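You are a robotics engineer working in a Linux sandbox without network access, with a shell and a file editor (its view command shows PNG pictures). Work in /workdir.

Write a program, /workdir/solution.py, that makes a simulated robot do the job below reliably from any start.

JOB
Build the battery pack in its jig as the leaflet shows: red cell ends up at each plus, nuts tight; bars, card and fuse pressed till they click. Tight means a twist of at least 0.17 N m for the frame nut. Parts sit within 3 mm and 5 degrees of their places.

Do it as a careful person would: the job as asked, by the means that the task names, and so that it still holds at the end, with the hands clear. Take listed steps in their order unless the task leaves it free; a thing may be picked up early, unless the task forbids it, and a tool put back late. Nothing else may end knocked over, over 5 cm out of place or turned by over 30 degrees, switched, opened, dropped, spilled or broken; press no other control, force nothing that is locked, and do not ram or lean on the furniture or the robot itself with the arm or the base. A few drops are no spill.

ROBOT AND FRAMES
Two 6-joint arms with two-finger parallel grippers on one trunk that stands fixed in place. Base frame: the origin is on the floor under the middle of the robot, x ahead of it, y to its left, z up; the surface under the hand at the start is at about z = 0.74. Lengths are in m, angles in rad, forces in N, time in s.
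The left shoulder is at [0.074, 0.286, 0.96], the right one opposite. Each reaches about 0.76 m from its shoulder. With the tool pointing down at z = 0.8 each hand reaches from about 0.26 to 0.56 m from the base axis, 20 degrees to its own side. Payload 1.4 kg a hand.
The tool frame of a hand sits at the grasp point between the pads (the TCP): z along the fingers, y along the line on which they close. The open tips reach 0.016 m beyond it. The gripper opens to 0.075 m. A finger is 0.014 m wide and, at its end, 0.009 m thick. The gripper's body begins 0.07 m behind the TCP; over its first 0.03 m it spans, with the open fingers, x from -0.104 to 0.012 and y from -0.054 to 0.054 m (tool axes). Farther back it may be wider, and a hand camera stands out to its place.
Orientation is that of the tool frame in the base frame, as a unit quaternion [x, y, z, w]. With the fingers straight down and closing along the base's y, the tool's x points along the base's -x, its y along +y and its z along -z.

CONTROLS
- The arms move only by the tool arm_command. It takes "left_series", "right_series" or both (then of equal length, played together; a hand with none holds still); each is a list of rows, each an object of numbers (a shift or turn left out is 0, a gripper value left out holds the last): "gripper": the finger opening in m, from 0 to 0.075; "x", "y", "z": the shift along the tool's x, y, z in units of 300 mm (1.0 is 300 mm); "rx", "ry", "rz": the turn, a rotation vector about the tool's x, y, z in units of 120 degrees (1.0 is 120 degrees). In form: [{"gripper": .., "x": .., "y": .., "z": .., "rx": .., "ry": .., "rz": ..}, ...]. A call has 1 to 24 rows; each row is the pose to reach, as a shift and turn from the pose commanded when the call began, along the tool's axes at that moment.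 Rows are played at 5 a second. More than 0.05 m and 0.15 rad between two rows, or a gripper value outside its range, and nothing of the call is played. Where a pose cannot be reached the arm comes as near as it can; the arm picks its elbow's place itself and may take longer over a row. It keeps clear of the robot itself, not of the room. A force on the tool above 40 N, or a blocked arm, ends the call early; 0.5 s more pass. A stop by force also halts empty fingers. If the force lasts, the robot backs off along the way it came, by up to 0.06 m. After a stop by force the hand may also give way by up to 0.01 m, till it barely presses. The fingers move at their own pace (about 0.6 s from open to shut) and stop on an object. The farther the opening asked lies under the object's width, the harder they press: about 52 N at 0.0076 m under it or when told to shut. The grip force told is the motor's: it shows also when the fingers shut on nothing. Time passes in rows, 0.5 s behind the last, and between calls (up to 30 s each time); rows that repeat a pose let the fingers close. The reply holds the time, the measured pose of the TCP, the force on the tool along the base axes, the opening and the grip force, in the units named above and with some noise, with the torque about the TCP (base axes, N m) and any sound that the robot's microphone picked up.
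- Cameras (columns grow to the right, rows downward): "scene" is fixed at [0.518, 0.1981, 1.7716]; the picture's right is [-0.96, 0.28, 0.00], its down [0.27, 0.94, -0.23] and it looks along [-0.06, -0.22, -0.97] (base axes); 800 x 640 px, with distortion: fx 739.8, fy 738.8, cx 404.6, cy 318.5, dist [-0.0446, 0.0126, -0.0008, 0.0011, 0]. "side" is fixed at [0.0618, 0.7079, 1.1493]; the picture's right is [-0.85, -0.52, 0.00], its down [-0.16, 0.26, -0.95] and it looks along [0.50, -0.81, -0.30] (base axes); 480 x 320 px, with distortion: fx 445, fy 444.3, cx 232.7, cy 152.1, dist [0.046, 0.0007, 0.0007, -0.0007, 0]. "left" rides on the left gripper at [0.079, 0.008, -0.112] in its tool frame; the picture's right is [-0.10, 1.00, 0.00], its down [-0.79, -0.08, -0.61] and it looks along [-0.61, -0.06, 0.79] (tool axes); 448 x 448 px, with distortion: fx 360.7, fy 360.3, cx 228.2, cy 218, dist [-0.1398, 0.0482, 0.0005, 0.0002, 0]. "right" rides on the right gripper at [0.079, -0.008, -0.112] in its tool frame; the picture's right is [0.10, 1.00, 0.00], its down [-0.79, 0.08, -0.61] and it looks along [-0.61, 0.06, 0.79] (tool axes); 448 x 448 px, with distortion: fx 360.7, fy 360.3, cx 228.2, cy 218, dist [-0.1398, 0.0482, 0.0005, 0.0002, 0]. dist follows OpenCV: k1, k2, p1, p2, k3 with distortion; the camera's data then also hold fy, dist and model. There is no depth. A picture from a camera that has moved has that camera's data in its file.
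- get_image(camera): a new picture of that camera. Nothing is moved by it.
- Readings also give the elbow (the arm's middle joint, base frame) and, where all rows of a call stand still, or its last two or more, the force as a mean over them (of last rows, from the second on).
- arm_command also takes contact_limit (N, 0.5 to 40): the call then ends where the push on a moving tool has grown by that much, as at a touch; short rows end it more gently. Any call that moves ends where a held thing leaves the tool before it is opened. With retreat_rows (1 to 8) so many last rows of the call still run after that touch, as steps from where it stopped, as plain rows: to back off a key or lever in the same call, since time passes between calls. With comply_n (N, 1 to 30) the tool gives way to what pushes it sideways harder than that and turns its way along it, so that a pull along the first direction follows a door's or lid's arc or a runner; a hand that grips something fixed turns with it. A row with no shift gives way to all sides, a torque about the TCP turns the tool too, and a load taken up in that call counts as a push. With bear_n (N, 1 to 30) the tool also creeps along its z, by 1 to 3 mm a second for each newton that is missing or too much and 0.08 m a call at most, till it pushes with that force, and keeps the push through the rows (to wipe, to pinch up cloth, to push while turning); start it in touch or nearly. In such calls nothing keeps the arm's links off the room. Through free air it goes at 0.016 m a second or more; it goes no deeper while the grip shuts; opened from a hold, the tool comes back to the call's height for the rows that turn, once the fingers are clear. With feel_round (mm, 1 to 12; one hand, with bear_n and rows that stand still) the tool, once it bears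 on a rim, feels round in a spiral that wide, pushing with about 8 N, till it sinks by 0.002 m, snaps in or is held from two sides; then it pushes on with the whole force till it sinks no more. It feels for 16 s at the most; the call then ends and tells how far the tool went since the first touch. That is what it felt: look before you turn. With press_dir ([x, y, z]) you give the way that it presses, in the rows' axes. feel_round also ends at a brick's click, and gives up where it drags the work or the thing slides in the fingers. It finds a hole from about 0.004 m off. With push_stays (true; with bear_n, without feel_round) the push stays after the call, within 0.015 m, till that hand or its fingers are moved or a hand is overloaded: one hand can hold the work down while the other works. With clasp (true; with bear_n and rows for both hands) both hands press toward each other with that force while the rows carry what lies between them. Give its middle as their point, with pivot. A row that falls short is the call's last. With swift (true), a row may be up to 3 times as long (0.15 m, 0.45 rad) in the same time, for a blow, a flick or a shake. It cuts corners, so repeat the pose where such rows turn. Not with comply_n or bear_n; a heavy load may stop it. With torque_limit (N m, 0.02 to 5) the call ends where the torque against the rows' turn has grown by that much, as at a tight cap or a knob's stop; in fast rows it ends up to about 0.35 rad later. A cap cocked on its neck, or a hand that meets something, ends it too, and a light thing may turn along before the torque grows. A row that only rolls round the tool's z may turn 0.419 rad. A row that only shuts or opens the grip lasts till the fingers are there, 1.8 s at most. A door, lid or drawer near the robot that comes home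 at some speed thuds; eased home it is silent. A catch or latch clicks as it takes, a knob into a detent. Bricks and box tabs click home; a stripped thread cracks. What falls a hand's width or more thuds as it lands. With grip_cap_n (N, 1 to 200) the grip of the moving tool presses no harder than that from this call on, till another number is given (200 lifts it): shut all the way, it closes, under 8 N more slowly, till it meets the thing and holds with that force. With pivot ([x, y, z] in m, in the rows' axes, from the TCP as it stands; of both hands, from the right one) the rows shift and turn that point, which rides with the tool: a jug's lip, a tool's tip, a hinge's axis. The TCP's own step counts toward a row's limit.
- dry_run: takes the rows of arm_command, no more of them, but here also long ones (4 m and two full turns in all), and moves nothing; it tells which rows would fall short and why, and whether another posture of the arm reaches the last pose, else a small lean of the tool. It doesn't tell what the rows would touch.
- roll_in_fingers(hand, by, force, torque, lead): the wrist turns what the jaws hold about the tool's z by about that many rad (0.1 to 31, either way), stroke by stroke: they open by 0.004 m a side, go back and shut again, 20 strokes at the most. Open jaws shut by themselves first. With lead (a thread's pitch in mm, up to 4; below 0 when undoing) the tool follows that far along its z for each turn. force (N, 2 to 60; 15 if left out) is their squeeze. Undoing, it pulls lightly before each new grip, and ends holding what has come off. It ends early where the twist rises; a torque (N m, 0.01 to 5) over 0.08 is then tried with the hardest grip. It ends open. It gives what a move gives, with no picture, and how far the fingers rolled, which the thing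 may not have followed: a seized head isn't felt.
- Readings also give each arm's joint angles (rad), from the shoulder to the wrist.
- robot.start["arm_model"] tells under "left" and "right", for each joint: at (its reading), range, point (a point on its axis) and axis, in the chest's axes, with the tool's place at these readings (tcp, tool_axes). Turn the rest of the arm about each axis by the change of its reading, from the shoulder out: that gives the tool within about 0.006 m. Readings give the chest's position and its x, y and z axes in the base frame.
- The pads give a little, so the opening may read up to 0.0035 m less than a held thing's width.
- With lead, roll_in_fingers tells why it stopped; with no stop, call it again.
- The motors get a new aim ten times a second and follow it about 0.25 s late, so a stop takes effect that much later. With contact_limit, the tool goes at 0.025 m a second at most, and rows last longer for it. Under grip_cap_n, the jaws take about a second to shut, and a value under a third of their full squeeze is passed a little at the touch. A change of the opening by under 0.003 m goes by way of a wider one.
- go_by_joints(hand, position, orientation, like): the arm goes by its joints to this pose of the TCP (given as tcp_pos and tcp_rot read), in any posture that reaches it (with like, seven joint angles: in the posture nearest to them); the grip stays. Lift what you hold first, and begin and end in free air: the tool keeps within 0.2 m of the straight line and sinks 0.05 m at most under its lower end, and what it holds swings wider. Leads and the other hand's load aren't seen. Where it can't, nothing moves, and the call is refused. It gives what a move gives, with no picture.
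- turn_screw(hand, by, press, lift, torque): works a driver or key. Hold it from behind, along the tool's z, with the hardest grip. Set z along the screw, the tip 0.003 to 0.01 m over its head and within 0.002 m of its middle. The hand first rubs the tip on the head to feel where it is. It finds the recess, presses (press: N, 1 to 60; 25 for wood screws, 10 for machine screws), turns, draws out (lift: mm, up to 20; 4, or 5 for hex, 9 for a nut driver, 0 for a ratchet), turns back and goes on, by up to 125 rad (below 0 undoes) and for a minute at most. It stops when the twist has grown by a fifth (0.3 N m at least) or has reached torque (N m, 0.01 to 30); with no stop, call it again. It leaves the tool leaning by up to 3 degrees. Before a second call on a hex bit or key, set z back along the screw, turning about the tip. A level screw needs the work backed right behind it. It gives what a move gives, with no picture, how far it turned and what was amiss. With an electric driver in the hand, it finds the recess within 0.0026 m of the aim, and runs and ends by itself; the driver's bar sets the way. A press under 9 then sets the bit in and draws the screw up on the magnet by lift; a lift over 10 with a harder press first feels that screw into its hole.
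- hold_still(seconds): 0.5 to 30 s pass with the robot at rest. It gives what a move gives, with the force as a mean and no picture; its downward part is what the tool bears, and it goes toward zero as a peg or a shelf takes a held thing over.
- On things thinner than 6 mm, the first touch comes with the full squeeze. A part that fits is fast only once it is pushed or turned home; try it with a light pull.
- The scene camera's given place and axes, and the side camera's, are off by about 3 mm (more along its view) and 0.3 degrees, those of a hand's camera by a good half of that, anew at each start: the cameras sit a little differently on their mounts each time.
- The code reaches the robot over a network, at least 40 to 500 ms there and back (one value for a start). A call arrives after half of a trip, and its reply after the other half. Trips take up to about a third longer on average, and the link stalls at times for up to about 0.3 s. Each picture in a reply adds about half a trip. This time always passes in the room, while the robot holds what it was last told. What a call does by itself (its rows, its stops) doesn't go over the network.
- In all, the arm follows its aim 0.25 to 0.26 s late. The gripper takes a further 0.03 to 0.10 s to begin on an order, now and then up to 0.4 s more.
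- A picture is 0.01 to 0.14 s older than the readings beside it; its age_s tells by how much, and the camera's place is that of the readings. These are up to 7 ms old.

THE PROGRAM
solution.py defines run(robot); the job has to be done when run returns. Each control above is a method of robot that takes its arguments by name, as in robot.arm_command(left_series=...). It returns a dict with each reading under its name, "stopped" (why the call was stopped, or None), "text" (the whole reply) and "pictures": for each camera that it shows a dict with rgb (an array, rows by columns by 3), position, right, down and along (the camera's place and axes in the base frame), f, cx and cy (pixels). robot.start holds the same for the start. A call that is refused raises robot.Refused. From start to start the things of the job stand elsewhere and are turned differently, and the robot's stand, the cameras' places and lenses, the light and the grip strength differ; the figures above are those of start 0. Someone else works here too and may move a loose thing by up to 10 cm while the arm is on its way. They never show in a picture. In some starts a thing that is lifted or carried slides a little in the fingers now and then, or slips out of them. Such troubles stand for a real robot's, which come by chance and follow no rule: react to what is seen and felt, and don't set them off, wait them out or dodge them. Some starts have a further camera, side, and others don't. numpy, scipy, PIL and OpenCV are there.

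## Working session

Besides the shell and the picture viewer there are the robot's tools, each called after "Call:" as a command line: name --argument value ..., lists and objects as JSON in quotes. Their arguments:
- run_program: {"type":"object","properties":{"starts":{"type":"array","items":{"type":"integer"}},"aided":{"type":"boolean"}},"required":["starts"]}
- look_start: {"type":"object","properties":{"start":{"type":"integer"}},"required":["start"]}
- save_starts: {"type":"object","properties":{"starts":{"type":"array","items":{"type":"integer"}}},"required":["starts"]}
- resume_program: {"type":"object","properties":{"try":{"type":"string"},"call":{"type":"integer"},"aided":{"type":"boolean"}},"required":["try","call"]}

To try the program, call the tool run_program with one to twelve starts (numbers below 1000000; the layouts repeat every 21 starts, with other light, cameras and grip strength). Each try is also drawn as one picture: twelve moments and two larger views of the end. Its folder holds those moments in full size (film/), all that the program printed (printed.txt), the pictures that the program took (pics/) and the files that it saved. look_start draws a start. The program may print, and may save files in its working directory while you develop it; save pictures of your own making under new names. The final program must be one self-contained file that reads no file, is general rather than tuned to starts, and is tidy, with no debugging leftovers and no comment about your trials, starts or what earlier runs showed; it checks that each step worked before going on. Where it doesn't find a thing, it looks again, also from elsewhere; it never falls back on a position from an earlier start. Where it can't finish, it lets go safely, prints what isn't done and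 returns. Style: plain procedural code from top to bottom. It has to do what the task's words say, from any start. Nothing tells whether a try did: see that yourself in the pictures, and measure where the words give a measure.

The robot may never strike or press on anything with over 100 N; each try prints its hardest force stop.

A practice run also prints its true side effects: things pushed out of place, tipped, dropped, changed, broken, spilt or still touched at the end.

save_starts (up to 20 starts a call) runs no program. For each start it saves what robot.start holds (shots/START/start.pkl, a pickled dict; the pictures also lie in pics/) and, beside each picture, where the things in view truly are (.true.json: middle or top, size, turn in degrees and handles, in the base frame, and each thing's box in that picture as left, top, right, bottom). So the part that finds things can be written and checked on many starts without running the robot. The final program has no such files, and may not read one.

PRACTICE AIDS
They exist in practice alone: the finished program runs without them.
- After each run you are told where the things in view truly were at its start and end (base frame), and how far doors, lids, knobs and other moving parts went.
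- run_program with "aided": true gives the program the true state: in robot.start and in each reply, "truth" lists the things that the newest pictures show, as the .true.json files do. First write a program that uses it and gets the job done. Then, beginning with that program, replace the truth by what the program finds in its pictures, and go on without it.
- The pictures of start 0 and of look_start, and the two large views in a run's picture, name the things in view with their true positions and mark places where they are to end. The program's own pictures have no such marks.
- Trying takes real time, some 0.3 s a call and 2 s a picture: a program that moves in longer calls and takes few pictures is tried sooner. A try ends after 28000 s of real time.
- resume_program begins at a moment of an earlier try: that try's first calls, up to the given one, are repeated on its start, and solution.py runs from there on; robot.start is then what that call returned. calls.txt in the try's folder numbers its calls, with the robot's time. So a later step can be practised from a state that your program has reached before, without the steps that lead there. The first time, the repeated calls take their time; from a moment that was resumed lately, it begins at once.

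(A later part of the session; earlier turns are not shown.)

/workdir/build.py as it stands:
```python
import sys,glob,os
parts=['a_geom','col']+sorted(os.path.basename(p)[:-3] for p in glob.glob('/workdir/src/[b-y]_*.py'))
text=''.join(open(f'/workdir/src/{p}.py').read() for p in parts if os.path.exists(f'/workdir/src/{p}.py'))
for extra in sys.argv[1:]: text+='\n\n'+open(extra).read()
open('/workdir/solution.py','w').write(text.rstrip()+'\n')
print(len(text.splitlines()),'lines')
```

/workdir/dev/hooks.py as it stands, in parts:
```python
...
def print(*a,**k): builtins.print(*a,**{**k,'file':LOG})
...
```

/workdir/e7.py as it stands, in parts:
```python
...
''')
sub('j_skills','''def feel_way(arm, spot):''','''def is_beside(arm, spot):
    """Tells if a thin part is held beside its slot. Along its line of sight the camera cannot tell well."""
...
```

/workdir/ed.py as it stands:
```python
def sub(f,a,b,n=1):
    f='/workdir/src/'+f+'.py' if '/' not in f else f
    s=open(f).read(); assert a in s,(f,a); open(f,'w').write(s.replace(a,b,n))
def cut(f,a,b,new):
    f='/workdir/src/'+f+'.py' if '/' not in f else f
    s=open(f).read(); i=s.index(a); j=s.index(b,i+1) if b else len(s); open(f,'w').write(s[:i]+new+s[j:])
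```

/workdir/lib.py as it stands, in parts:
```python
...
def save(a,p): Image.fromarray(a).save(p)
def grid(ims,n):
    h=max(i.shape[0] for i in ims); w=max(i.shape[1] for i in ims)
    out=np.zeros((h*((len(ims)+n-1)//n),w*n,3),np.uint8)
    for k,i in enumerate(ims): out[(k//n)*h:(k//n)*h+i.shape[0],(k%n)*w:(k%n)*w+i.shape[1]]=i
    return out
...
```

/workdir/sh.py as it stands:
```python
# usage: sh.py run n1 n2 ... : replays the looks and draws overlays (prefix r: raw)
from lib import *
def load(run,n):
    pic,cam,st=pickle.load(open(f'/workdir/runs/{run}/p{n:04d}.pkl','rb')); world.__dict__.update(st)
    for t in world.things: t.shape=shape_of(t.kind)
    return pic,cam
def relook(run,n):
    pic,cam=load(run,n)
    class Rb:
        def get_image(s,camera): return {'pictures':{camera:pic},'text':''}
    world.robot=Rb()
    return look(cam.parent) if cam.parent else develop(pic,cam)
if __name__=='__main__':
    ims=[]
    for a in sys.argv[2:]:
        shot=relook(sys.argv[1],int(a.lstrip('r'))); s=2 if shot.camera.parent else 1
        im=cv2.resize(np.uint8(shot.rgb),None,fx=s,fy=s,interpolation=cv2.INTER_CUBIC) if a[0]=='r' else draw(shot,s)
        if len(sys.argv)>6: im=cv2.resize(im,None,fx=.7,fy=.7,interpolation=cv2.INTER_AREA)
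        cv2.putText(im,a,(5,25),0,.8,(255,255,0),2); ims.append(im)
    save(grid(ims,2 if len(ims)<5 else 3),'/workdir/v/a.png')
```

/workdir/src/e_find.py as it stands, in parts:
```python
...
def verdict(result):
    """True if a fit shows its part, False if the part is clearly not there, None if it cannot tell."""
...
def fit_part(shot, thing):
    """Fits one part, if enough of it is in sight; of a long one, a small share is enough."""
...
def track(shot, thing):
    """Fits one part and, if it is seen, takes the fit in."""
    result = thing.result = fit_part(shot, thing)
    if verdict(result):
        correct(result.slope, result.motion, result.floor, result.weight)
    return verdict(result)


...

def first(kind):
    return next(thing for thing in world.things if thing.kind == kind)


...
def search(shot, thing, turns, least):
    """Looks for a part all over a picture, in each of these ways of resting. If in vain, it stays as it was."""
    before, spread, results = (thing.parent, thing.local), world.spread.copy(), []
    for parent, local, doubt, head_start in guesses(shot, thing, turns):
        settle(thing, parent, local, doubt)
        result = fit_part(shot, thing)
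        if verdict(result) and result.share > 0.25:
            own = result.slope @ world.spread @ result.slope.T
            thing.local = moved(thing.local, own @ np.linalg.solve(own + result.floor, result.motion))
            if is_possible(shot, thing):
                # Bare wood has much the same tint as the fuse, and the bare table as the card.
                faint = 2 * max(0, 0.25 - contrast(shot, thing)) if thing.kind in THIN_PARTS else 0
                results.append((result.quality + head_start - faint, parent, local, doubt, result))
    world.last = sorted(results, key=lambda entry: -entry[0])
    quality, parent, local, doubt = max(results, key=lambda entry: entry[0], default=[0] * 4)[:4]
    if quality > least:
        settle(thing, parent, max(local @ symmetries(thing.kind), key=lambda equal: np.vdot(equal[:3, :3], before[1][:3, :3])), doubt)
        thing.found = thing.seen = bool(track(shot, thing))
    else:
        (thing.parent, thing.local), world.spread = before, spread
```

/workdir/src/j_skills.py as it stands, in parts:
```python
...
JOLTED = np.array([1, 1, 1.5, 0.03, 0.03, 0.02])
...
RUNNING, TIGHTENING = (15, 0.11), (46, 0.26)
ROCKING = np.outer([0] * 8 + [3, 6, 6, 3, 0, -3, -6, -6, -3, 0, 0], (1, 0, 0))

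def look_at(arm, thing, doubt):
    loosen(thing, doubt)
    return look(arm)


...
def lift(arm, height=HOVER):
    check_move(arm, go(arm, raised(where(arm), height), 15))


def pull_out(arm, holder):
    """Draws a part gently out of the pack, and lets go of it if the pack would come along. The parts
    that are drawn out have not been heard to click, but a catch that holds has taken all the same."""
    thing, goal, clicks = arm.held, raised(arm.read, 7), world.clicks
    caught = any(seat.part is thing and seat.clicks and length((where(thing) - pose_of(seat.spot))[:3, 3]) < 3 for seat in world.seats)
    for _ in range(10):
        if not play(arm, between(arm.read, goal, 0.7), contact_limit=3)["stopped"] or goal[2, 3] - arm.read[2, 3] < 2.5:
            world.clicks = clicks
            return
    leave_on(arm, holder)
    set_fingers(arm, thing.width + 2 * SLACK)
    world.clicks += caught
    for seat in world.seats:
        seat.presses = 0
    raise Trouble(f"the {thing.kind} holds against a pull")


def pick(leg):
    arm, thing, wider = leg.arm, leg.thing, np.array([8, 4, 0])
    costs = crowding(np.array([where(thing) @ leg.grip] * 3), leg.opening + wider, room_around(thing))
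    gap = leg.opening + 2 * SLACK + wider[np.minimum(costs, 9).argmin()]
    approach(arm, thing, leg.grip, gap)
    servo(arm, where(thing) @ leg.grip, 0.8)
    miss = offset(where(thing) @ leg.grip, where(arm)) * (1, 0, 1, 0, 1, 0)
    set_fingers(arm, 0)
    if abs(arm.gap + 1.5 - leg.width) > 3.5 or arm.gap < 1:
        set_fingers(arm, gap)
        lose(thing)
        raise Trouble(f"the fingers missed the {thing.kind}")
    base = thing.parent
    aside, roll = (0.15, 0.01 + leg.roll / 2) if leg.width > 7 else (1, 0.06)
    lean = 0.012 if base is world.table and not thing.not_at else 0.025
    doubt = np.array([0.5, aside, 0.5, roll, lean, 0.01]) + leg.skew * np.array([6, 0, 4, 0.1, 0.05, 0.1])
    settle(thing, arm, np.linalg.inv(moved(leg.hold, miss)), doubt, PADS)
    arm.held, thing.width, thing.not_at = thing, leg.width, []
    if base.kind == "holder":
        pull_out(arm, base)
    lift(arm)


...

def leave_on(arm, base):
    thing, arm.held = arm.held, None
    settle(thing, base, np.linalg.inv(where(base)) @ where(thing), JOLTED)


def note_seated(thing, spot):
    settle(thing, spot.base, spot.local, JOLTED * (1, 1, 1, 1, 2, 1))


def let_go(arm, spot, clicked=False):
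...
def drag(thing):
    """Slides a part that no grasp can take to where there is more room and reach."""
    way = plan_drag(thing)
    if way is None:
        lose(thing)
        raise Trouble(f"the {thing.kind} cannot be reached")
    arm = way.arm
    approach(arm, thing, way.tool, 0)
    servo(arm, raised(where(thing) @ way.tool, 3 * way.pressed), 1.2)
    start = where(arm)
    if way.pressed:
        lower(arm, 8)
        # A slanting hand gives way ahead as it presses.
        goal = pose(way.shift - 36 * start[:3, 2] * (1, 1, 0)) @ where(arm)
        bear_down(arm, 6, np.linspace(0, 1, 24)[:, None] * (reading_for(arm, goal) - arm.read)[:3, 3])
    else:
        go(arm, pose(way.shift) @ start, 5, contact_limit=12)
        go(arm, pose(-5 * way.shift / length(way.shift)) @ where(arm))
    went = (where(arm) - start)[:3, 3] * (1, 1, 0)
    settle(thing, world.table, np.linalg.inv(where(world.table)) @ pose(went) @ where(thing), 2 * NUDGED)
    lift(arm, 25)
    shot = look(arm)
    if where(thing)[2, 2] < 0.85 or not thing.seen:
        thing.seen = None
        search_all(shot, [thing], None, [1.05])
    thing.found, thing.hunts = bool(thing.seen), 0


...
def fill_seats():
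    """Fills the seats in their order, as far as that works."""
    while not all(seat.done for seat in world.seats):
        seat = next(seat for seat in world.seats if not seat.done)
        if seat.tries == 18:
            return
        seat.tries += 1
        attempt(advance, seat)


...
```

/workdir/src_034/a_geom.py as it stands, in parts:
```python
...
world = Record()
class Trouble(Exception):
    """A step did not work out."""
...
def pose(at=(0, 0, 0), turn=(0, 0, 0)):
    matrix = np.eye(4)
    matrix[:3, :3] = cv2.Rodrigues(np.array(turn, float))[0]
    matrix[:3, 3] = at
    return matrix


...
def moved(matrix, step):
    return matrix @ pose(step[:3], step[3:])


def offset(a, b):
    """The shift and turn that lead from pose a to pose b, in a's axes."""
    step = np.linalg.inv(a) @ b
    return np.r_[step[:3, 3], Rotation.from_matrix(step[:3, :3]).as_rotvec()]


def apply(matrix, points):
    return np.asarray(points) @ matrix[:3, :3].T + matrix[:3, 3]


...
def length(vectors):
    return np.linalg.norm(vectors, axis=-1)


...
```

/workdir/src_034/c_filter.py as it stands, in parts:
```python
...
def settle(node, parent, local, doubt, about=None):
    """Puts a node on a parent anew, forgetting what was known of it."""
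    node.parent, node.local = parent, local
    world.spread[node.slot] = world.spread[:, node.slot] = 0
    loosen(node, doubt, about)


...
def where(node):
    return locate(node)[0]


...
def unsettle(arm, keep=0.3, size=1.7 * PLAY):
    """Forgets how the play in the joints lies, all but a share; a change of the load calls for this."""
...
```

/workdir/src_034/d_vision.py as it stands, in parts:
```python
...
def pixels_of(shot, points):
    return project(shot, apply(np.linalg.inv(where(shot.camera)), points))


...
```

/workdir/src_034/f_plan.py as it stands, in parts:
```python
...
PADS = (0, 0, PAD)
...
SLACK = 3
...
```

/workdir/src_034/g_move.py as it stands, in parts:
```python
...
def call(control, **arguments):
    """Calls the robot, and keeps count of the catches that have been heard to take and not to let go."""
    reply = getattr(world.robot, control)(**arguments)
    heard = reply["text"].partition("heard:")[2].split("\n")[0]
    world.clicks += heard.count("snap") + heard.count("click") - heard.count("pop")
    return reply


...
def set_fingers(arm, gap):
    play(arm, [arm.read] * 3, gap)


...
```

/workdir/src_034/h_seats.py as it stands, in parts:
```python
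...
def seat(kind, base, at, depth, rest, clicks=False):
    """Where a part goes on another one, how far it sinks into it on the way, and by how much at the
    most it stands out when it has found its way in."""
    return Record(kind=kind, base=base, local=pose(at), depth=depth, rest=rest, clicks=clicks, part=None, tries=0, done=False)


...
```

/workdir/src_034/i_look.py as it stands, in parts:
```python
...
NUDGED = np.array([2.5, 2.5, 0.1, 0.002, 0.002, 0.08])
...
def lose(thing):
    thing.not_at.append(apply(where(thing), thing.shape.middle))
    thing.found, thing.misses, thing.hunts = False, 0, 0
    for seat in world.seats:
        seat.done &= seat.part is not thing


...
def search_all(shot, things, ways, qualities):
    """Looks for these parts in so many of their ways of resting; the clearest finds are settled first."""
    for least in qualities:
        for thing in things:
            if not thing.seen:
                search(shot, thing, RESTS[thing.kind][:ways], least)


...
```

```bash
cd /workdir && cat src/h_seats.py src/i_look.py src/g_move.py; cat dev/hooks.py
```

```text
# ---------------------------------------------------------------- the leaflet

def seat(kind, base, at, depth, rest, clicks=False):
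    """Where a part goes on another one, how far it sinks into it on the way, and by how much at the
    most it stands out when it has found its way in."""
    return Record(kind=kind, base=base, local=pose(at), depth=depth, rest=rest, clicks=clicks, part=None, tries=0, done=False)


def leaflet_steps():
    cells = [seat(kind, "holder", (ROW, POCKETS[i], 4.5), 13.2, 4)
             for kind, pockets in (("plus cell", (0, 1, 4, 5)), ("minus cell", (2, 3, 6, 7))) for i in pockets]
    return [seat("holder", "jig", (0, 0, 11.2), 6.8, 4.7), *cells,
            seat("frame", "holder", (ROW, 0, 61.6), 26.4, 3.5),
            *[seat("nut", "holder", (ROW, y, 74.1), 13.9, 10) for y in POSTS],
            *[seat(kind, "holder", (ROW, y, 70.7), 3.9, 3, True)
              for kind, y in (("blue bar", -67.2), ("yellow bar", 0), ("red bar", 67.2))],
            seat("card", "holder", (-18.7, -35.1, 4), 13.7, 10, True),
            seat("fuse", "holder", (-18.7, 50.1, 6.5), 11.2, 9, True)]


def spot_on(base, local, depth=0, rest=0, lean=0):
    """A place for a part. One that is held leaning there is let go a little short of it."""
    held = local @ pose((0, 0, 3), (0, lean, 0)) @ pose((0, 0, -3))
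    return Record(base=base, local=local, depth=depth, rest=rest + 6 * abs(lean), lean=lean, held=held, short=4 * bool(lean))


def pose_of(spot):
    return where(spot.base) @ spot.local

# ---------------------------------------------------------------- looking

NUDGED = np.array([2.5, 2.5, 0.1, 0.002, 0.002, 0.08])
SLIDES = np.outer([0.05, 0.7, 3], [2, 0.1, 2, 0.004, 0.07, 0.004])
IN_PLAY = np.array([0.5, 0.5, 0.1, 0.001, 0.001, 0.003])


def is_loose(thing):
    return thing.kind not in FIXED and thing.parent.kind != "arm" and not any(seat.done and seat.part is thing for seat in world.seats)


def slide_doubt(shot, thing):
    """How far a held part may have slid: a wider doubt counts only if the part then fits the picture clearly better."""
    before, qualities = world.spread.copy(), []
    for doubt, margin in zip(SLIDES, (0, 0.1, 0.3 if thing.width < THIN else 0.15)):
        loosen(thing, doubt, PADS)
        result = fit_part(shot, thing)
        qualities.append((result.quality if verdict(result) else 0) - margin)
        world.spread = before.copy()
    return SLIDES[np.argmax(qualities)]


def follow(shot, thing):
    """Tracks a part; one that may have moved, and is not seen in its place, is sought a little way round."""
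    if thing.parent.kind == "arm":
        loosen(thing, slide_doubt(shot, thing), PADS)
    thing.seen, before = track(shot, thing), world.spread.copy()
    if thing.seen is False and is_loose(thing):
        loosen(thing, 2 * NUDGED)
        thing.seen = bool(track(shot, thing))
        world.spread = world.spread if thing.seen else before


def lose(thing):
    thing.not_at.append(apply(where(thing), thing.shape.middle))
    thing.found, thing.misses, thing.hunts = False, 0, 0
    for seat in world.seats:
        seat.done &= seat.part is not thing


def look(arm):
    """Takes a picture with a hand's camera, and fits all that it shows."""
    picture = call("get_image", camera=arm.name)["pictures"][arm.name]
    note_pose(arm, camera_pose(picture) @ np.linalg.inv(arm.mount))
    shot = develop(picture, arm.camera)
    if arm.gap > 25 and not arm.held:
        calibrate_camera(shot, arm)
    align(shot)
    for thing in known():
        follow(shot, thing)
        ray = where(arm.camera)[:3, 3] - where(thing)[:3, 3]
        thing.misses = 0 if thing.seen else thing.misses + (thing.seen is False and ray[2] > 0.45 * length(ray))
        if thing.misses > 1 and is_loose(thing):
            lose(thing)
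    return shot


def look_from_above():
    return develop(call("get_image", camera="scene")["pictures"]["scene"], world.scene)


def astray(shot):
    """The loose parts that are lost, or that a picture doesn't show in their places."""
    return [thing for thing in world.things if is_loose(thing)
            and (not thing.found or verdict(fit_part(shot, thing)) is False)]


def search_all(shot, things, ways, qualities):
    """Looks for these parts in so many of their ways of resting; the clearest finds are settled first."""
    for least in qualities:
        for thing in things:
            if not thing.seen:
                search(shot, thing, RESTS[thing.kind][:ways], least)


def hunt():
    """Looks for lost parts with the hands' cameras, first where they were last and then all over the table."""
    lost = [thing for thing in world.things if not thing.found and thing.hunts < 2]
    views = list(lattice((290, 430, 570), np.arange(-420, 421, 140)))
    for thing in lost:
        thing.hunts, thing.seen = thing.hunts + 1, None
    while views and not all(thing.found for thing in lost):
        sought = next(thing for thing in lost if not thing.found)
        homes = homes_of(sought)
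        last = sought.not_at[-1] if sought.not_at else where(first(homes[0][0] if homes else "jig"))[:3, 3]
        x, y = views.pop(length(np.array(views) - last[:2]).argmin())
        arm = world.arms[int(y < 0)]
        tool = pointing_down((0.7 * x + 50, y, table_level() + 150), 0, (x - 450) / 10 * DEG)
        if world.top[map_cells(np.array([x, y]))]:
            travel(arm, tool, 75)
            search_all(look(arm), [thing for thing in lost if not thing.found], None, [1.05])


def survey():
    """Checks the loose parts from above, and finds those that are not where they were."""
    if not astray(look_from_above()):
        return
    for arm in world.arms:
        park(arm)
    shot = look_from_above()
    things = astray(shot)
    for thing in things:
        thing.seen = None
    search_all(shot, things, None, [1.25, 1])
    hunt()
    for arm in world.arms:
        park(arm)
    survey_table(look_from_above())


def set_up(robot):
    """Parks the arms and finds all parts in the scene camera's picture."""
    world.__dict__.update(robot=robot, state=np.zeros(STATES), spread=np.zeros((STATES, STATES)), used=0, nodes=[],
                          top=None, strangers=0, clicks=0, seats=leaflet_steps(),
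                          faults=(Trouble, robot.Refused, ValueError, cv2.error))
    world.table = add_node(None, pose((0, 0, 740)), [0, 0, 10, 0, 0, 0])
    world.scene = add_node(None, camera_pose(robot.start["pictures"]["scene"]), [3, 3, 5] + [0.005] * 3, balance=None)
    world.arms = [add_arm("left", 1, robot.start), add_arm("right", -1, robot.start)]
    kinds = [*FIXED, *sorted((seat.kind for seat in world.seats), key=lambda kind: -shape_of(kind).radius)]
    world.things = [add_node(world.table, np.eye(4), np.zeros(6), kind=kind, shape=shape_of(kind), found=False,
                             seen=None, misses=0, hunts=0, not_at=[]) for kind in kinds]
    for arm in world.arms:
        sweep(arm, np.linspace(joints_for(arm, arm.read), joints_for(arm, park_pose(arm)), 40))
    for _ in range(3):
        if not all(first(kind).found for kind in FIXED):
            find_parts(look_from_above())
    if not first("jig").found:
        hunt()
    if not first("jig").found:
        raise Trouble("the jig is not to be seen")


def find_parts(shot):
    survey_table(shot)
    world.leaflets *= 0
    search_all(shot, [thing for thing in world.things if thing.shape.radius > 60], 1, [0])
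    survey_table(shot)
    search_all(shot, world.things, 1, [1.25, 1])
    survey_table(shot)


def get_bearings():
    """Lets each hand look at the table from a few sides, which tells how far off its readings are."""
    x, y, _ = where(first("jig"))[:3, 3]
    for arm in world.arms:
        for ahead, aside, height, yaw, pitch in ((0, 130, 220, -20, 0), (60, 100, 160, -80, 20), (40, 150, 140, 45, 5)):
            at = (min(x, 380) + ahead, y / 2 + arm.side * aside, table_level() + height)
            travel(arm, pointing_down(at, arm.side * yaw * DEG, pitch * DEG), 75)
            look(arm)

# ---------------------------------------------------------------- moving

ROW_UNITS = np.repeat([300, 120 * DEG], 3)
STIFFNESS = 1000 * np.array([400, 400, 400, 20, 18, 9])  # of the joints, in N mm a rad


def call(control, **arguments):
    """Calls the robot, and keeps count of the catches that have been heard to take and not to let go."""
    reply = getattr(world.robot, control)(**arguments)
    heard = reply["text"].partition("heard:")[2].split("\n")[0]
    world.clicks += heard.count("snap") + heard.count("click") - heard.count("pop")
    return reply


def command(**arguments):
    """Moves the arms and takes in their readings."""
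    reply = call("arm_command", **arguments)
    for arm in world.arms:
        note_pose(arm, read_pose(reply, arm.name))
        arm.gap = 1000 * reply[arm.name + "_finger_gap"]
        arm.force, arm.moment = np.array(reply[arm.name + "_wrist_force"]), 1000 * np.array(reply[arm.name + "_moment"])
    return reply


def rows_for(origin, readings):
    """The rows that lead through these poses; the turn may grow beyond half a circle."""
    steps = np.array([offset(origin, reading) for reading in readings])
    for before, turn in zip(steps[:, 3:], steps[1:, 3:]):
        if length(turn - before) > np.pi:
            turn *= 1 - 2 * np.pi / length(turn)
    return [dict(zip(("x", "y", "z", "rx", "ry", "rz"), map(float, step / ROW_UNITS))) for step in steps]


def play(arm, readings, gap=None, told=None, **options):
    """Moves a hand through poses that are given as the robot reads them. A hand under load is not
    where it was last told to be."""
    origins = [arm.read if told is None else told, *readings]
    for start in range(0, len(readings), 24):
        rows = rows_for(origins[start], readings[start:start + 24])
        if gap is not None:
            rows[0]["gripper"] = float(np.clip(gap, 0, 75)) / 1000
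        reply = command(**{arm.name + "_series": rows}, **options)
        if reply["stopped"] or "out of reach" in reply["text"]:
            break
    return reply


def between(start, end, step=35.0, turn=0.12):
    """Poses in a straight line after start and up to end."""
    motion = offset(start, end)
    count = int(max(length(motion[:3]) / step, length(motion[3:]) / turn)) + 1
    return [moved(start, motion * (k + 1) / count) for k in range(count)]


def go(arm, target, step=35.0, **options):
    """Moves a hand straight to where it truly is at the target."""
    goal = reading_for(arm, target)
    return play(arm, between(arm.read, goal, step) + [goal], **options)


def has_hold(arm):
    return arm.gap > max(arm.held.width - 5, 1)


def check_hold(arm):
    if arm.held and not has_hold(arm):
        raise Trouble(f"the {arm.held.kind} slipped out of the fingers")


def check_move(arm, reply):
    check_hold(arm)
    if reply["stopped"]:
        raise Trouble(f"the {arm.name} arm was stopped: {reply['stopped']}")


def servo(arm, target, within, turn=0.012, tries=4):
    """Corrects a hand till its grasp point, or the foot of what it holds, is at the target.
    The joints stick a little, so the wrist is left alone once it is near enough."""
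    point = arm.held.local[:3, 3] if arm.held else np.zeros(3)
    for _ in range(tries):
        shift = apply(target, point) - apply(where(arm), point)
        if length(shift) > 80:
            break
        if length(offset(where(arm), target)[3:]) > turn or length(shift) > 6:
            goal = reading_for(arm, target)
        elif length(shift * (1, 1, 0.6)) > within:
            joints = joints_for(arm, arm.read)
            motions = motions_at(arm, joints)[:, :3]
            joints[:3] += np.linalg.solve(motions[:3] + np.cross(motions[3:].T, apply(arm.read, point)).T, shift)
            goal = tool_at(arm, joints)
        else:
            break
        check_move(arm, play(arm, between(arm.read, goal, 10) + [goal]))
        if length(arm.force) > 12:
            break
    if length(apply(target, point) - apply(where(arm), point)) > within + 4 or length(arm.force) > 12:
        raise Trouble(f"the {arm.name} hand is held up")


def spaced(arm, joints, step, turn):
    """Read poses along a path of joint angles, as far apart as a row may be."""
    poses = tool_at(arm, joints)
    motions = np.array([offset(a, b) for a, b in zip(poses, poses[1:])])
    rows = np.r_[0, np.cumsum(np.maximum(length(motions[:, :3]) / step, length(motions[:, 3:]) / turn))]
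    shares = np.linspace(0, 1, int(rows[-1]) + 3)[1:]
    marks = rows[-1] * np.minimum(shares * 1.1, 0.5 + shares / 2)
    return tool_at(arm, np.transpose([np.interp(marks, rows, angle) for angle in joints.T]))


def park_pose(arm):
    return pointing_down((200, arm.side * 520, 980), arm.side * 50 * DEG)


def path_depth(arm, joints, room):
    """How deep the hand and its load come into the room that other things need."""
    reads = tool_at(arm, joints)
    tools = np.array([locate_hand(arm, read)[0] for read in reads])
    points = hand_points(tools, np.full(len(tools), max(arm.gap, 30)))
    if arm.held:
        # A long load may tip in the fingers.
        load = np.array([apply(tool @ arm.held.local, arm.held.shape.edges[::3, :3]) for tool in tools])
        load[..., 2] -= 0.25 * np.maximum(length((load - tools[:, None, :3, 3])[..., :2]) - 30, 0)
        points = np.hstack([points, load])
    body = min(*body_room(reads[[0, -1]]), 180) - body_room(reads).min()
    return max((room[map_cells(points)] + table_level() - points[..., 2]).max(), body - 3)


def route(arm, target):
    """Joint angles that lead up, over everything and down to the target, by the lowest clear way."""
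    start, room = where(arm), room_around()[-1]
    ends = [joints_for(arm, arm.read), joints_to_reach(arm, target)]
    drawn_in = joints_for(arm, pointing_down((330, arm.side * 300, 940)))
    shares, ways = np.linspace(0, 1, 41)[:, None], []
    for lift, pull in sorted(lattice(np.arange(0, 141, 20), (0, 0.3, 0.6, 1)), key=lambda way: way @ (1, 150)):
        level = min(start[2, 3], target[2, 3]) + lift
        up, down = (joints_to_reach(arm, np.array([raised(end, share * max(0, level - end[2, 3])) for share in shares[::4, 0]]))
                    for end in (start, target))
        over = up[-1] + shares * (down[-1] - up[-1])
        over[:, 1:5] += pull * np.sin(np.pi * shares) * (drawn_in - over)[:, 1:5]
        up, over, down = (np.clip(part, *(arm.limits + [[0.02], [-0.02]])) for part in (up, over, down))
        ways.append((path_depth(arm, over, room), np.vstack([ends[0], up[1:-1], over, down[-2:0:-1], ends[1]])))
        if ways[-1][0] <= 0:
            break
    return min(ways, key=lambda way: way[0])[1]


def sweep(arm, joints):
    check_move(arm, play(arm, spaced(arm, joints, *((28, 0.11) if arm.held else (40, 0.125)))))


def park(arm):
    if length(where(arm)[:3, 3] - park_pose(arm)[:3, 3]) > 100:
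        sweep(arm, route(arm, park_pose(arm)))


def set_fingers(arm, gap):
    play(arm, [arm.read] * 3, gap)


def travel(arm, target, gap=None):
    """Takes a hand to a pose in free air, with the other one out of the way, and sets its fingers there."""
    for other in world.arms:
        if other is not arm:
            park(other)
    for _ in range(3):
        sweep(arm, route(arm, target))
        if length(offset(where(arm), target)[:3]) < 35:
            break
    else:
        raise Trouble(f"the {arm.name} hand does not get there")
    if gap is not None and abs(gap - arm.gap) > 1:
        set_fingers(arm, gap)


def lower(arm, depth):
    """Sinks a hand slowly till it touches, or by this much. Friction in the joints can pass for a
    touch, so it tries on till the hand sinks no more."""
    floor = where(arm)[2, 3] - depth
    for attempt in range(10):
        height = where(arm)[2, 3]
        goal = reading_for(arm, raised(where(arm), floor - height))
        reply = play(arm, between(arm.read, goal, 1.3), contact_limit=7 if attempt and arm.force[2] < 1.5 else 5)
        check_hold(arm)
        if where(arm)[2, 3] < floor + 1.5 or attempt and height - where(arm)[2, 3] < 0.7 or not reply["stopped"]:
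            break


def ease_off(arm):
    """Takes back the push that a hand keeps up. The load on its soft joints tells where it is told to be."""
    for _ in range(4):
        if length(arm.force) > 4:
            joints = joints_for(arm, arm.read)
            torques = np.r_[arm.force, arm.moment + np.cross(arm.read[:3, 3], arm.force)] @ motions_at(arm, joints)
            told = tool_at(arm, joints - 0.6 * torques / STIFFNESS)
            play(arm, between(told, arm.read, 10, 0.06) + [arm.read], told=told)


def bear_down(arm, force, shifts=np.zeros((10, 3)), **options):
    """Presses straight down with this force while the hand goes through these shifts, and eases off."""
    down = [-float(part) for part in where(arm)[2, :3]]
    play(arm, [pose(shift) @ arm.read for shift in shifts], bear_n=force, press_dir=down, **options)
    ease_off(arm)
    unsettle(arm)
    loosen(first("holder"), 2 * IN_PLAY)
    check_hold(arm)
import pickle,os,time,traceback
from PIL import Image
np.set_printoptions(linewidth=200,suppress=True,precision=2)
D=Record(n=0,t=0,t0=time.time(),pics=0,cap=3300)
import builtins
LOG=open('log.txt','a',buffering=1)
def print(*a,**k): builtins.print(*a,**{**k,'file':LOG})
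def say(*a): print(*a); builtins.print(*a)
def fmt(v): return '['+' '.join(f'{x:.1f}' for x in v)+']'
def six(v): return fmt(np.asarray(v)*[1,1,1,57.3,57.3,57.3])
class Spy:
    def __init__(s,r): s.r=r; s.start=r.start; s.Refused=r.Refused
    def __getattr__(s,name):
        f=getattr(s.r,name)
        def g(**k):
            if time.time()-D.t0>D.cap: raise SystemError('real-time cap')
            r=f(**k); D.n+=1
            if 'time' in r:
                D.t=r['time']; h=k.get('hand') or ('left' if 'left_series' in k else 'right'); rows=k.get(h+'_series',[])
                std=('time','left','right','chest')
                extra=[l for l in r['text'].split('\n') if not l.startswith(std) or 'hand' in l[:12]]
                last=[rows[-1].get(c,0)*300 for c in 'xyz'] if rows else []
                a=[x for x in world.arms if x.name==h][0]
                print(f"  {D.n} t{D.t:.0f} {name[:4]} {h[0]} n{len(rows)} d{fmt(a.read[:3,:3]@last) if rows else ''} got{fmt(read_pose(r,h)[:3,3]-a.read[:3,3])} F{fmt(r[h+'_wrist_force'])}{' Mz%.2f G%.0f'%(r[h+'_moment'][2],r[h+'_grasp_force']) if 'torque_limit' in k or 'grip_cap_n' in k else ''} gap{r[h+'_finger_gap']*1000:.1f}",{a:b for a,b in k.items() if 'series' not in a} or '',r['stopped'] or '',*extra)
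            elif name=='dry_run': print(' ',D.n,'dry',r['text'][:100])
            return r
        return g
def draw(shot,s=2):
    im=cv2.resize(np.uint8(shot.rgb),None,fx=s,fy=s,interpolation=cv2.INTER_CUBIC)
    pl=placed(known())
    if pl:
        sg=in_sight(shot,where(shot.camera),pl,pl)
        for p in pixels_of(shot,sg.edges[:,:3]): cv2.circle(im,tuple(np.round(((p+.5)*s-.5)*16).astype(int)),9,(255,0,255),-1,cv2.LINE_AA,4)
    return im
def state():
    return {k:v for k,v in world.__dict__.items() if k not in('robot','last','faults')}
def slim():
    for t in world.things: t.__dict__.pop('grips',None); t.__dict__.pop('result',None)
def checkpoint(extra=None):
    slim(); pickle.dump((state(),D.n,extra),open(f'ck{D.n:04d}.pkl','wb')); print('CHECKPOINT',D.n,f'real {time.time()-D.t0:.0f}s')
_develop=develop
def develop(picture,camera):
    shapes=[t.__dict__.pop('shape') for t in world.things]; slim()
    pickle.dump((picture,camera,state()),open(f'p{D.n:04d}.pkl','wb'))
    for t,s in zip(world.things,shapes): t.shape=s
    return _develop(picture,camera)
_look=look
def look(arm):
    before=where(arm); loc=[t.local for t in world.things]
    shot=_look(arm); out=[]
    for t,l in zip(world.things,loc):
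        if t.found and t.seen is not None:
            d=offset(l,t.local); big=length(d[:3])>.4 or t is arm.held
            if big or not t.seen: out.append(f"{t.kind}{'' if t.seen else '!!'} {t.result.support:.2f}/{t.result.colour:.2f}"+(six(d) if big else '') if t.result else t.kind+'!!none')
    print(f'  {D.n} look {arm.name[0]} hand',six(offset(before,where(arm))),' '.join(out))
    return shot
_pick=pick
def pick(leg):
    pit=lambda M:round(np.arctan2(-M[2,0],-M[2,2])/DEG)
    if leg.spot: print(f"PICK w{leg.width:.0f} to {leg.spot.base.kind} lean {offset(leg.spot.local,leg.spot.held)[4]:.2f} {leg.thing.kind} {leg.arm.name} at{fmt(where(leg.thing)[:3,3])} cost {leg.cost:.1f} pitch {pit(where(leg.thing)@leg.grip)}/{pit(pose_of(leg.spot)@leg.grip)} pad{fmt(apply(leg.grip,(0,0,PAD)))}")
    return _pick(leg)
def restore(robot,path):
    st,D.n,extra=pickle.load(open(path,'rb')); world.__dict__.update(st); world.robot=robot
    for t in world.things: t.shape=shape_of(t.kind)
    for s,n in zip(world.seats,leaflet_steps()): s.__dict__.update({k:v for k,v in n.__dict__.items() if k not in ('part','done')})
    return extra
def rel(thing,spot):
    d=offset(pose_of(spot),where(thing)); R=where(spot.base)[:3,:3].T
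    return fmt(R@(where(thing)[:3,3]-pose_of(spot)[:3,3]))+fmt(R@pose_of(spot)[:3,:3]@d[3:]*57.3)
_in=is_in
def is_in(thing,spot,h):
    v=_in(thing,spot,h)
    if getattr(D,'lastin',None)==(D.n,v): return v
    D.lastin=(D.n,v); print(f'      in? {v} {thing.kind} out {standing_out(thing,spot):.1f}',rel(thing,spot)); return v
def traced(name):
    f=globals()[name]
    def g(arm,*a,**o):
        t=arm.held if getattr(D,'held',None) is arm.held else None
        b=t and rel(t,D.spot); f(arm,*a,**o)
        if t: print('      '+name,t.kind,b.split(']')[0]+'] ->',rel(t,D.spot))
    globals()[name]=g
traced('lower'); traced('bear_down')
_lu=line_up
def line_up(arm,spot,aim,rim): D.spot=spot; D.held=arm.held; print('    AIM',fmt(aim),round(rim,1)); return _lu(arm,spot,aim,rim)
_pd0=put_down
def put_down(arm,spot): D.spot=spot; D.held=arm.held; print('PUT',arm.held.kind,fmt(pose_of(spot)[:3,3])); return _pd0(arm,spot)
_pp=plan_press
def plan_press(thing,spot):
    w=_pp(thing,spot); M=where(thing)@w[1]; print('THUMB',thing.kind,w[0].name,'z',M[:3,2],'x',M[:3,0]); return w
_sd=slide_doubt
def slide_doubt(shot,thing):
    d=_sd(shot,thing)
    if d[0]>.5: print('      SLID',thing.kind,d[0])
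    return d
_ch=clear_hands
def clear_hands(): print('CLEAR HANDS'); _ch()
_pd=plan_drag
def plan_drag(thing):
    w=_pd(thing)
    if w: M=where(thing)@w.tool; print('DRAG',w.pressed,thing.kind,w.arm.name,fmt(where(thing)[:3,3]),'shift',fmt(w.shift),'z',M[:3,2],'x',M[:3,0])
    return w
_lose=lose
def lose(thing): print('LOSE',thing.kind,fmt(where(thing)[:3,3])); _lose(thing)
_search=search
def search(shot,thing,turns,least):
    _search(shot,thing,turns,least)
    if D.n>8: print('   search',thing.kind,least,thing.seen,[(round(r[0],2),fmt((where(r[1])@r[2])[:3,3]),round(r[2][2,2],1)) for r in world.last[:2]])
_nt=note_trouble
def note_trouble(trouble):
    if not isinstance(trouble,Trouble): print('EXCEPTION',''.join(traceback.format_exception(trouble)[-4:]))
    print('TROUBLE',end=' '); _nt(trouble)
_att=attempt
def attempt(step,*a):
    _att(step,*a)
    if step is advance and a[0].done:
        D.out.append(f"{a[0].kind[:4]} {D.t-D.last:.0f}"); D.last=D.t; print('SEAT',D.out[-1],f'real {time.time()-D.t0:.0f}')
D.out=[]; D.last=0
_pf=plan_fetch
def plan_fetch(thing,*a):
    w=_pf(thing,*a)
    if w and not a: print('FETCH',thing.kind,w.roll,w.skew)
    return w
```

```bash
cd /workdir && cat > e_tmp.py <<'EOF'
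from ed import *
sub('j_skills','''def pick(leg):
''','''def find_again(arm, thing):
    """Lifts a hand off a part that it may have moved, and looks where the part is now."""
    lift(arm, 25)
    shot = look_at(arm, thing, 2 * NUDGED)
    if thing.not_at or where(thing)[2, 2] < 0.85 or not thing.seen:
        thing.seen = None
        search_all(shot, [thing], None, [1.05])
    thing.found, thing.hunts = bool(thing.seen), 0


def pick(leg):
''')
sub('j_skills','''    if abs(arm.gap + 1.5 - leg.width) > 3.5 or arm.gap < 1:
        set_fingers(arm, gap)
        lose(thing)
        raise Trouble(f"the fingers missed the {thing.kind}")
    base = thing.parent
''','''    if not max(leg.width - 5, 1) < arm.gap < leg.opening + 2:
        set_fingers(arm, gap)
        thing.not_at.append(middle_of(thing))
        find_again(arm, thing)
        raise Trouble(f"the fingers missed the {thing.kind}")
    # A part that has not turned between the fingers is held askew.
    base, hold = thing.parent, leg.grip if arm.gap > leg.width else leg.hold
''')
sub('j_skills','np.array([6, 0, 4, 0.1, 0.05, 0.1])','np.array([6, 0, 4, 0.2, 0.05, 0.25])')
sub('j_skills','np.linalg.inv(moved(leg.hold, miss)), doubt, PADS)\n    arm.held, thing.width, thing.not_at = thing, leg.width, []','np.linalg.inv(moved(hold, miss)), doubt, PADS)\n    arm.held, thing.width, thing.not_at = thing, leg.width, []')
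cut('j_skills','''    settle(thing, world.table, np.linalg.inv(where(world.table)) @ pose(went) @ where(thing), 2 * NUDGED)''','def note_trouble','''    settle(thing, world.table, np.linalg.inv(where(world.table)) @ pose(went) @ where(thing), NUDGED / 5)
    find_again(arm, thing)


''')
sub('i_look','thing.not_at.append(apply(where(thing), thing.shape.middle))','thing.not_at.append(middle_of(thing))')
sub('e_find','''def first(kind):''','''def middle_of(thing):
    return apply(where(thing), thing.shape.middle)


def first(kind):''')
EOF
python e_tmp.py; grep -n "thing.shape.middle)" src/*.py; sed -n 1,200p src/c_filter.py | grep -n -A14 "^def settle\|^def loosen"
```

```text
src/e_find.py:22:    root = adjoint(pose(thing.shape.middle)) @ root
src/e_find.py:247:    return apply(where(thing), thing.shape.middle)
src/e_find.py:272:        under = apply(thing.local, thing.shape.middle) * (1, 1, 0)
src/e_find.py:296:            height, ray = float(ground[map_cells(apply(place, thing.shape.middle))]), eye - place[:3, 3] - (0, 0, level)
src/e_find.py:313:    points = apply(where(thing), (thing.shape.probes[:, :3] + thing.shape.middle) / 2)
src/f_plan.py:353:    sole = apply(place, points - 3 * np.sign(points - thing.shape.middle))
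src/f_plan.py:385:    way, middle = shift / length(shift), apply(where(thing), thing.shape.middle)
src/j_skills.py:367:    x, y, _ = apply(np.linalg.inv(where(first("jig"))) @ where(thing), thing.shape.middle)
121:def settle(node, parent, local, doubt, about=None):
122-    """Puts a node on a parent anew, forgetting what was known of it."""
123-    node.parent, node.local = parent, local
124-    world.spread[node.slot] = world.spread[:, node.slot] = 0
125-    loosen(node, doubt, about)
126-
127-
128:def loosen(node, doubt, about=None):
129-    """Adds doubt along and round the parent's axes, about a point that is given in them."""
130-    if about is None:
131-        about = apply(node.local, node.shape.middle if hasattr(node, "shape") else np.zeros(3))
132-    root = adjoint(np.linalg.inv(node.local) @ pose(about)) * doubt
133-    root[5] *= not is_round(node.kind)
134-    world.spread[node.slot, node.slot] += root @ root.T
135-
136-
137-def locate_hand(arm, read):
138-    joints = joints_for(arm, read)
139-    zero, gain, play = world.state[arm.slot].reshape(3, 6)
140-    truly = joints + zero + gain * (joints - arm.usual) + play
141-    base, slope = locate(arm.base)
142-    base, motions = base @ pose(-arm.foot), motions_at(arm, truly)
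```

```bash
cd /workdir && cat > e_tmp.py <<'EOF'
from ed import *
cut('j_skills','def leave_on(','def note_seated','''def leave_on(arm, base):
    """Opens the fingers from the part that they hold."""
    thing, arm.held = arm.held, None
    settle(thing, base, np.linalg.inv(where(base)) @ where(thing), JOLTED)
    set_fingers(arm, max(thing.width, arm.gap) + 2 * SLACK)
    unsettle(arm)


''')
sub('j_skills','''    leave_on(arm, holder)
    set_fingers(arm, thing.width + 2 * SLACK)
''','''    leave_on(arm, holder)
''')
sub('j_skills','''    set_fingers(arm, thing.width + 2 * SLACK)
    unsettle(arm)
    lift(arm, 25)
''','''    lift(arm, 25)
''')
sub('j_skills','''            lose(thing)
            set_fingers(arm, thing.width + 2 * SLACK)
''','''            lose(thing)
''')
sub('e_find','result = thing.result = fit_part','result = fit_part')
sub('e_find','''    world.last = sorted(results, key=lambda entry: -entry[0])
''','')
sub('f_plan','way, middle = shift / length(shift), apply(where(thing), thing.shape.middle)','way, middle = shift / length(shift), middle_of(thing)')
sub('/workdir/build.py','for extra in sys.argv[1:]:','''if sys.argv[1:]:
    a="    result = fit_part(shot, thing)\\n    if verdict(result):\\n"; assert text.count(a)==1
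    text=text.replace(a,a.replace("result = fit","result = thing.result = fit"))
    a="    quality, parent, local, doubt = max(results"; assert text.count(a)==1
    text=text.replace(a,"    world.last = sorted(results, key=lambda entry: -entry[0])\\n"+a)
for extra in sys.argv[1:]:''')
EOF
python e_tmp.py; grep -n "set_fingers" src/j_skills.py; for d in runs/034_start*; do echo $d $(grep -o "^  [0-9]* t[0-9]*" $d/log.txt | tail -1) $(tail -1 $d/log.txt | grep -o "NOT DONE.*") troubles $(grep -c TROUBLE $d/log.txt); done
```

```text
82:    set_fingers(arm, 0)
84:        set_fingers(arm, gap)
176:    set_fingers(arm, max(thing.width, arm.gap) + 2 * SLACK)
runs/034_start315 821 t1429 NOT DONE: [] real 2534 troubles 0
runs/034_start317 710 t1263 NOT DONE: [] real 2174 troubles 0
runs/034_start318 840 t1660 NOT DONE: ['fuse'] real 2785 troubles 19
runs/034_start319 733 t1612 NOT DONE: [] real 2612 troubles 0
runs/034_start329 734 t1307 NOT DONE: [] real 2335 troubles 0
runs/034_start331 758 t1331 NOT DONE: [] real 2267 troubles 2
runs/034_start332 770 t1653 NOT DONE: [] real 2531 troubles 1
runs/034_start341 1002 t2061 NOT DONE: ['yellow bar', 'red bar', 'card', 'fuse'] real 3603 troubles 6
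runs/034_start344 824 t1545 NOT DONE: [] real 2591 troubles 2
runs/034_start347 1038 t2246 NOT DONE: ['fuse'] real 3576 troubles 17
runs/034_start353 754 t1658 NOT DONE: [] real 2560 troubles 1
runs/034_start365 682 t1226 NOT DONE: [] real 2107 troubles 1
```

```bash
cd /workdir && cat sc.py; ls runs/034_start332 | grep -v pkl; ls runs/034_start332/film; ls runs | grep 034; df -h . | tail -1
```

```text
# scene crops: sc.py run:n[:x,y,size] ...
from sh import *
ims=[]
for a in sys.argv[1:]:
    run,n,*rest=a.split(':'); run=run if '_' in run else f'{os.environ.get("B","029")}_start{run}'
    if n=='last':
        for f in sorted(glob.glob(f'/workdir/runs/{run}/p*.pkl'))[::-1]:
            pic,cam=load(run,int(f[-8:-4]))
            if cam.parent is None: n=int(f[-8:-4]); break
    shot=relook(run,int(n)); x,y,size=map(int,rest[0].split(',')) if rest else (*where(first('jig'))[:2,3]+(40,-30),280)
    s=max(2,round(520/size)); p=np.clip(pixels_of(shot,np.array([[x,y,760.]]))[0],size/2,np.array(shot.rgb.shape[1::-1])-size/2); x,y=np.int32((p-size/2)*s)
    raw=cv2.resize(np.uint8(shot.rgb),None,fx=s,fy=s,interpolation=cv2.INTER_CUBIC); ov=draw(shot,s)
    im=np.vstack([i[y:y+size*s,x:x+size*s] for i in (raw,ov)]).copy(); cv2.putText(im,f'{run} {n}',(5,25),0,.8,(255,255,0),2); ims.append(im)
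save(grid(ims,3),'/workdir/v/a.png')
calls.txt
film
film.png
log.txt
pics
printed.txt
solution.py
00_0s.png
01_99s.png
02_135s.png
03_261s.png
04_442s.png
05_554s.png
06_721s.png
07_898s.png
08_1178s.png
09_1458s.png
10_1569s.png
11_1653s.png
034_start315
034_start317
034_start318
034_start319
034_start329
034_start331
034_start332
034_start341
034_start344
034_start347
034_start353
034_start365
/dev/vda        252G   43G   39G  53% /
```

```bash
cd /workdir && cat > e_tmp.py <<'EOF'
from ed import *
sub('g_move','''    reply = call("arm_command", **arguments)
''','''    reply = call("arm_command", **arguments)
    world.time = reply["time"]
''')
sub('j_skills','''        if seat.tries == 18:
''','''        if seat.tries == MOST_TRIES or world.time > MOST_SECONDS:
''')
sub('j_skills','''ROCKING = np.outer''','''MOST_TRIES, MOST_SECONDS = 18, 3000
ROCKING = np.outer''')
EOF
python e_tmp.py; for f in src/*.py; do python -m py_compile $f || echo $f; done; python build.py; B=034 OMP_NUM_THREADS=1 python sc.py 332:last 315:last 344:last 2>&1 | tail -3
```

```text
2307 lines
```

View /workdir/runs/034_start332/film.png

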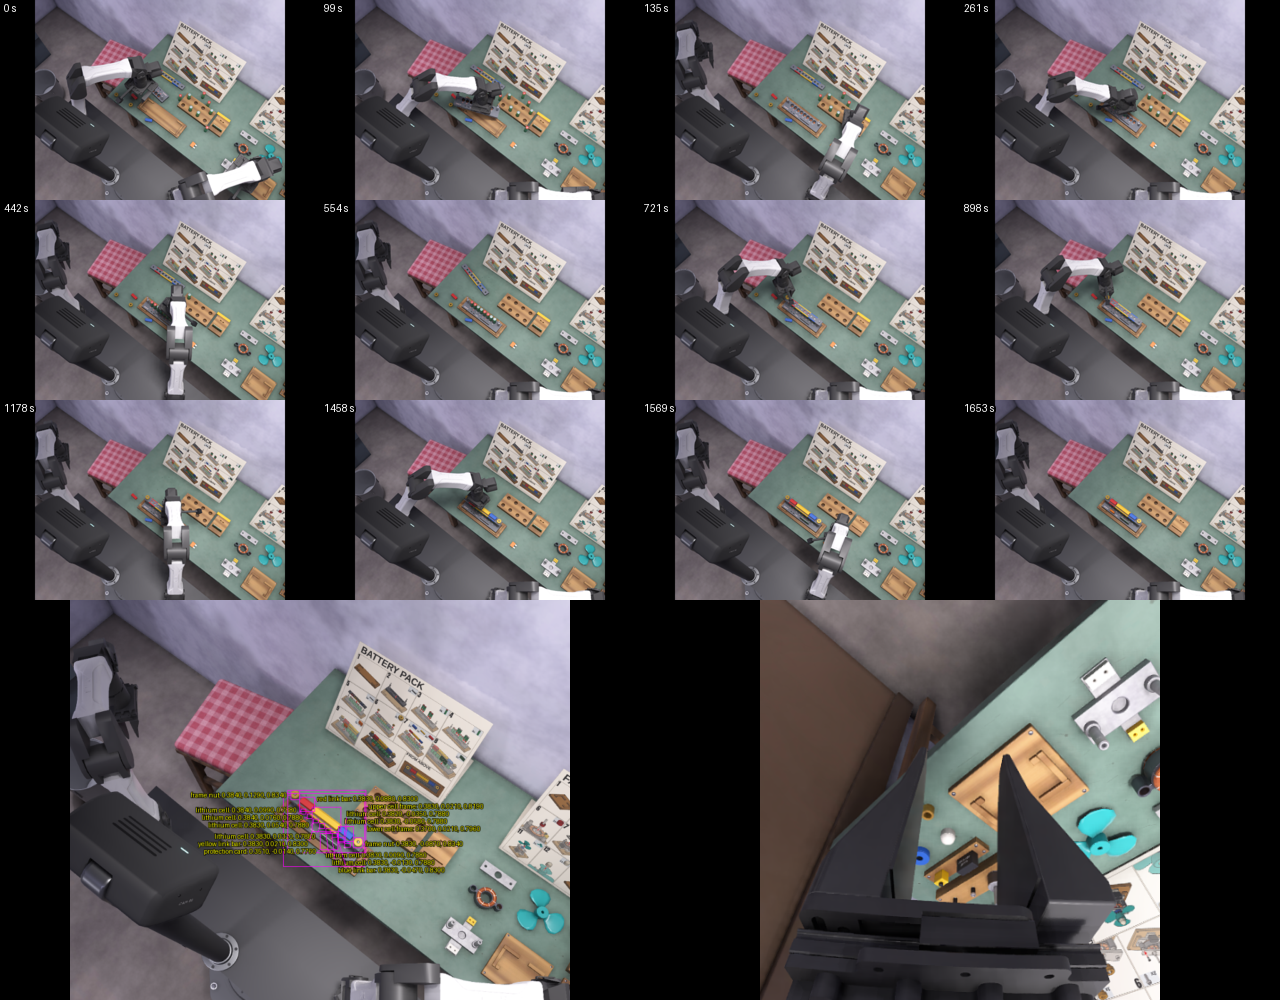

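```bash
cd /workdir && a=""; for s in 315 317 319 329 331 332 344 353 365; do n=$(grep " look " runs/034_start$s/log.txt | tail -1 | awk '{print $1}'); a="$a 034_start$s:$n"; done; echo $a; cat sh3.py; OMP_NUM_THREADS=1 python - $a <<'EOF'
import sys
from sh import *
ims=[]
for a in sys.argv[1:]:
    run,n=a.split(':'); shot=relook(run,int(n)); f=first('fuse'); seat=world.seats[-1]
    place=where(first('holder'))@seat.local
    p=pixels_of(shot,apply(place,f.shape.middle)[None])[0]; s=2; size=200
    raw=cv2.resize(np.uint8(shot.rgb),None,fx=s,fy=s,interpolation=cv2.INTER_CUBIC)
    x,y=np.int32((np.clip(p,size/2,448-size/2)-size/2)*s)
    im=raw[y:y+size*s,x:x+size*s].copy(); cv2.putText(im,a,(5,20),0,.6,(255,255,0),2); ims.append(im)
    print(a,f.seen,np.round(offset(place,where(f))*[1,1,1,57,57,57],1))
save(grid(ims,3),'/workdir/v/a.png')
EOF
```

```text
034_start315:820 034_start317:709 034_start319:732 034_start329:733 034_start331:756 034_start332:769 034_start344:823 034_start353:753 034_start365:681
# crops with the fuse slots drawn: sh3.py run n...
from sh import *
ims=[]; size=110; s=4
for a in sys.argv[1:]:
    run,n=a.split(':'); shot=relook(run,int(n)); t=first('fuse'); h=first('holder')
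    p=np.clip(pixels_of(shot,apply(where(h),(-18.7,50,17.7))[None])[0],size/2,448-size/2); x,y=np.int32((p-size/2)*s)
    raw=cv2.resize(np.uint8(shot.rgb),None,fx=s,fy=s,interpolation=cv2.INTER_CUBIC); ov=draw(shot,s)
    for yy in (42.1,58.1):
        q=pixels_of(shot,apply(where(h),np.array([(-20.8,yy-4,17.7),(-17.6,yy-4,17.7),(-17.6,yy+4,17.7),(-20.8,yy+4,17.7)])))
        cv2.polylines(ov,[np.int32((q+.5)*s)],True,(0,255,0),1)
    im=np.vstack([i[y:y+size*s,x:x+size*s] for i in (raw,ov)]).copy(); cv2.putText(im,a[-8:]+str((np.linalg.inv(where(h))@where(t))[:3,3].round(1)-(-18.7,50.1,6.5)),(5,25),0,.6,(255,255,0),2); ims.append(im)
save(grid(ims,4),'/workdir/v/a.png')
034_start315:820 True [-0.4 -0.1  0.4 -0.2  0.2 -0. ]
034_start317:709 True [  -1.7   -0.4    0.4   -2.     0.1 -179. ]
034_start319:732 True [-1.  -1.   1.2 -1.2  1.1 -0.1]
034_start329:733 True [   0.1    0.5    0.4    0.9    1.2 -178.8]
034_start331:756 True [ -0.1   0.1   1.2  -2.9  -1.7 178.9]
034_start332:769 True [-1.1  0.7  0.4  0.2  0.9 -0.1]
034_start344:823 True [-0.4 -0.2  0.   0.4 -0.1  0.1]
034_start353:753 True [-1.4 -0.2  0.4 -0.2  0.4 -0. ]
034_start365:681 True [-0.4  0.2  0.2  0.6  0.1 -0.1]
```

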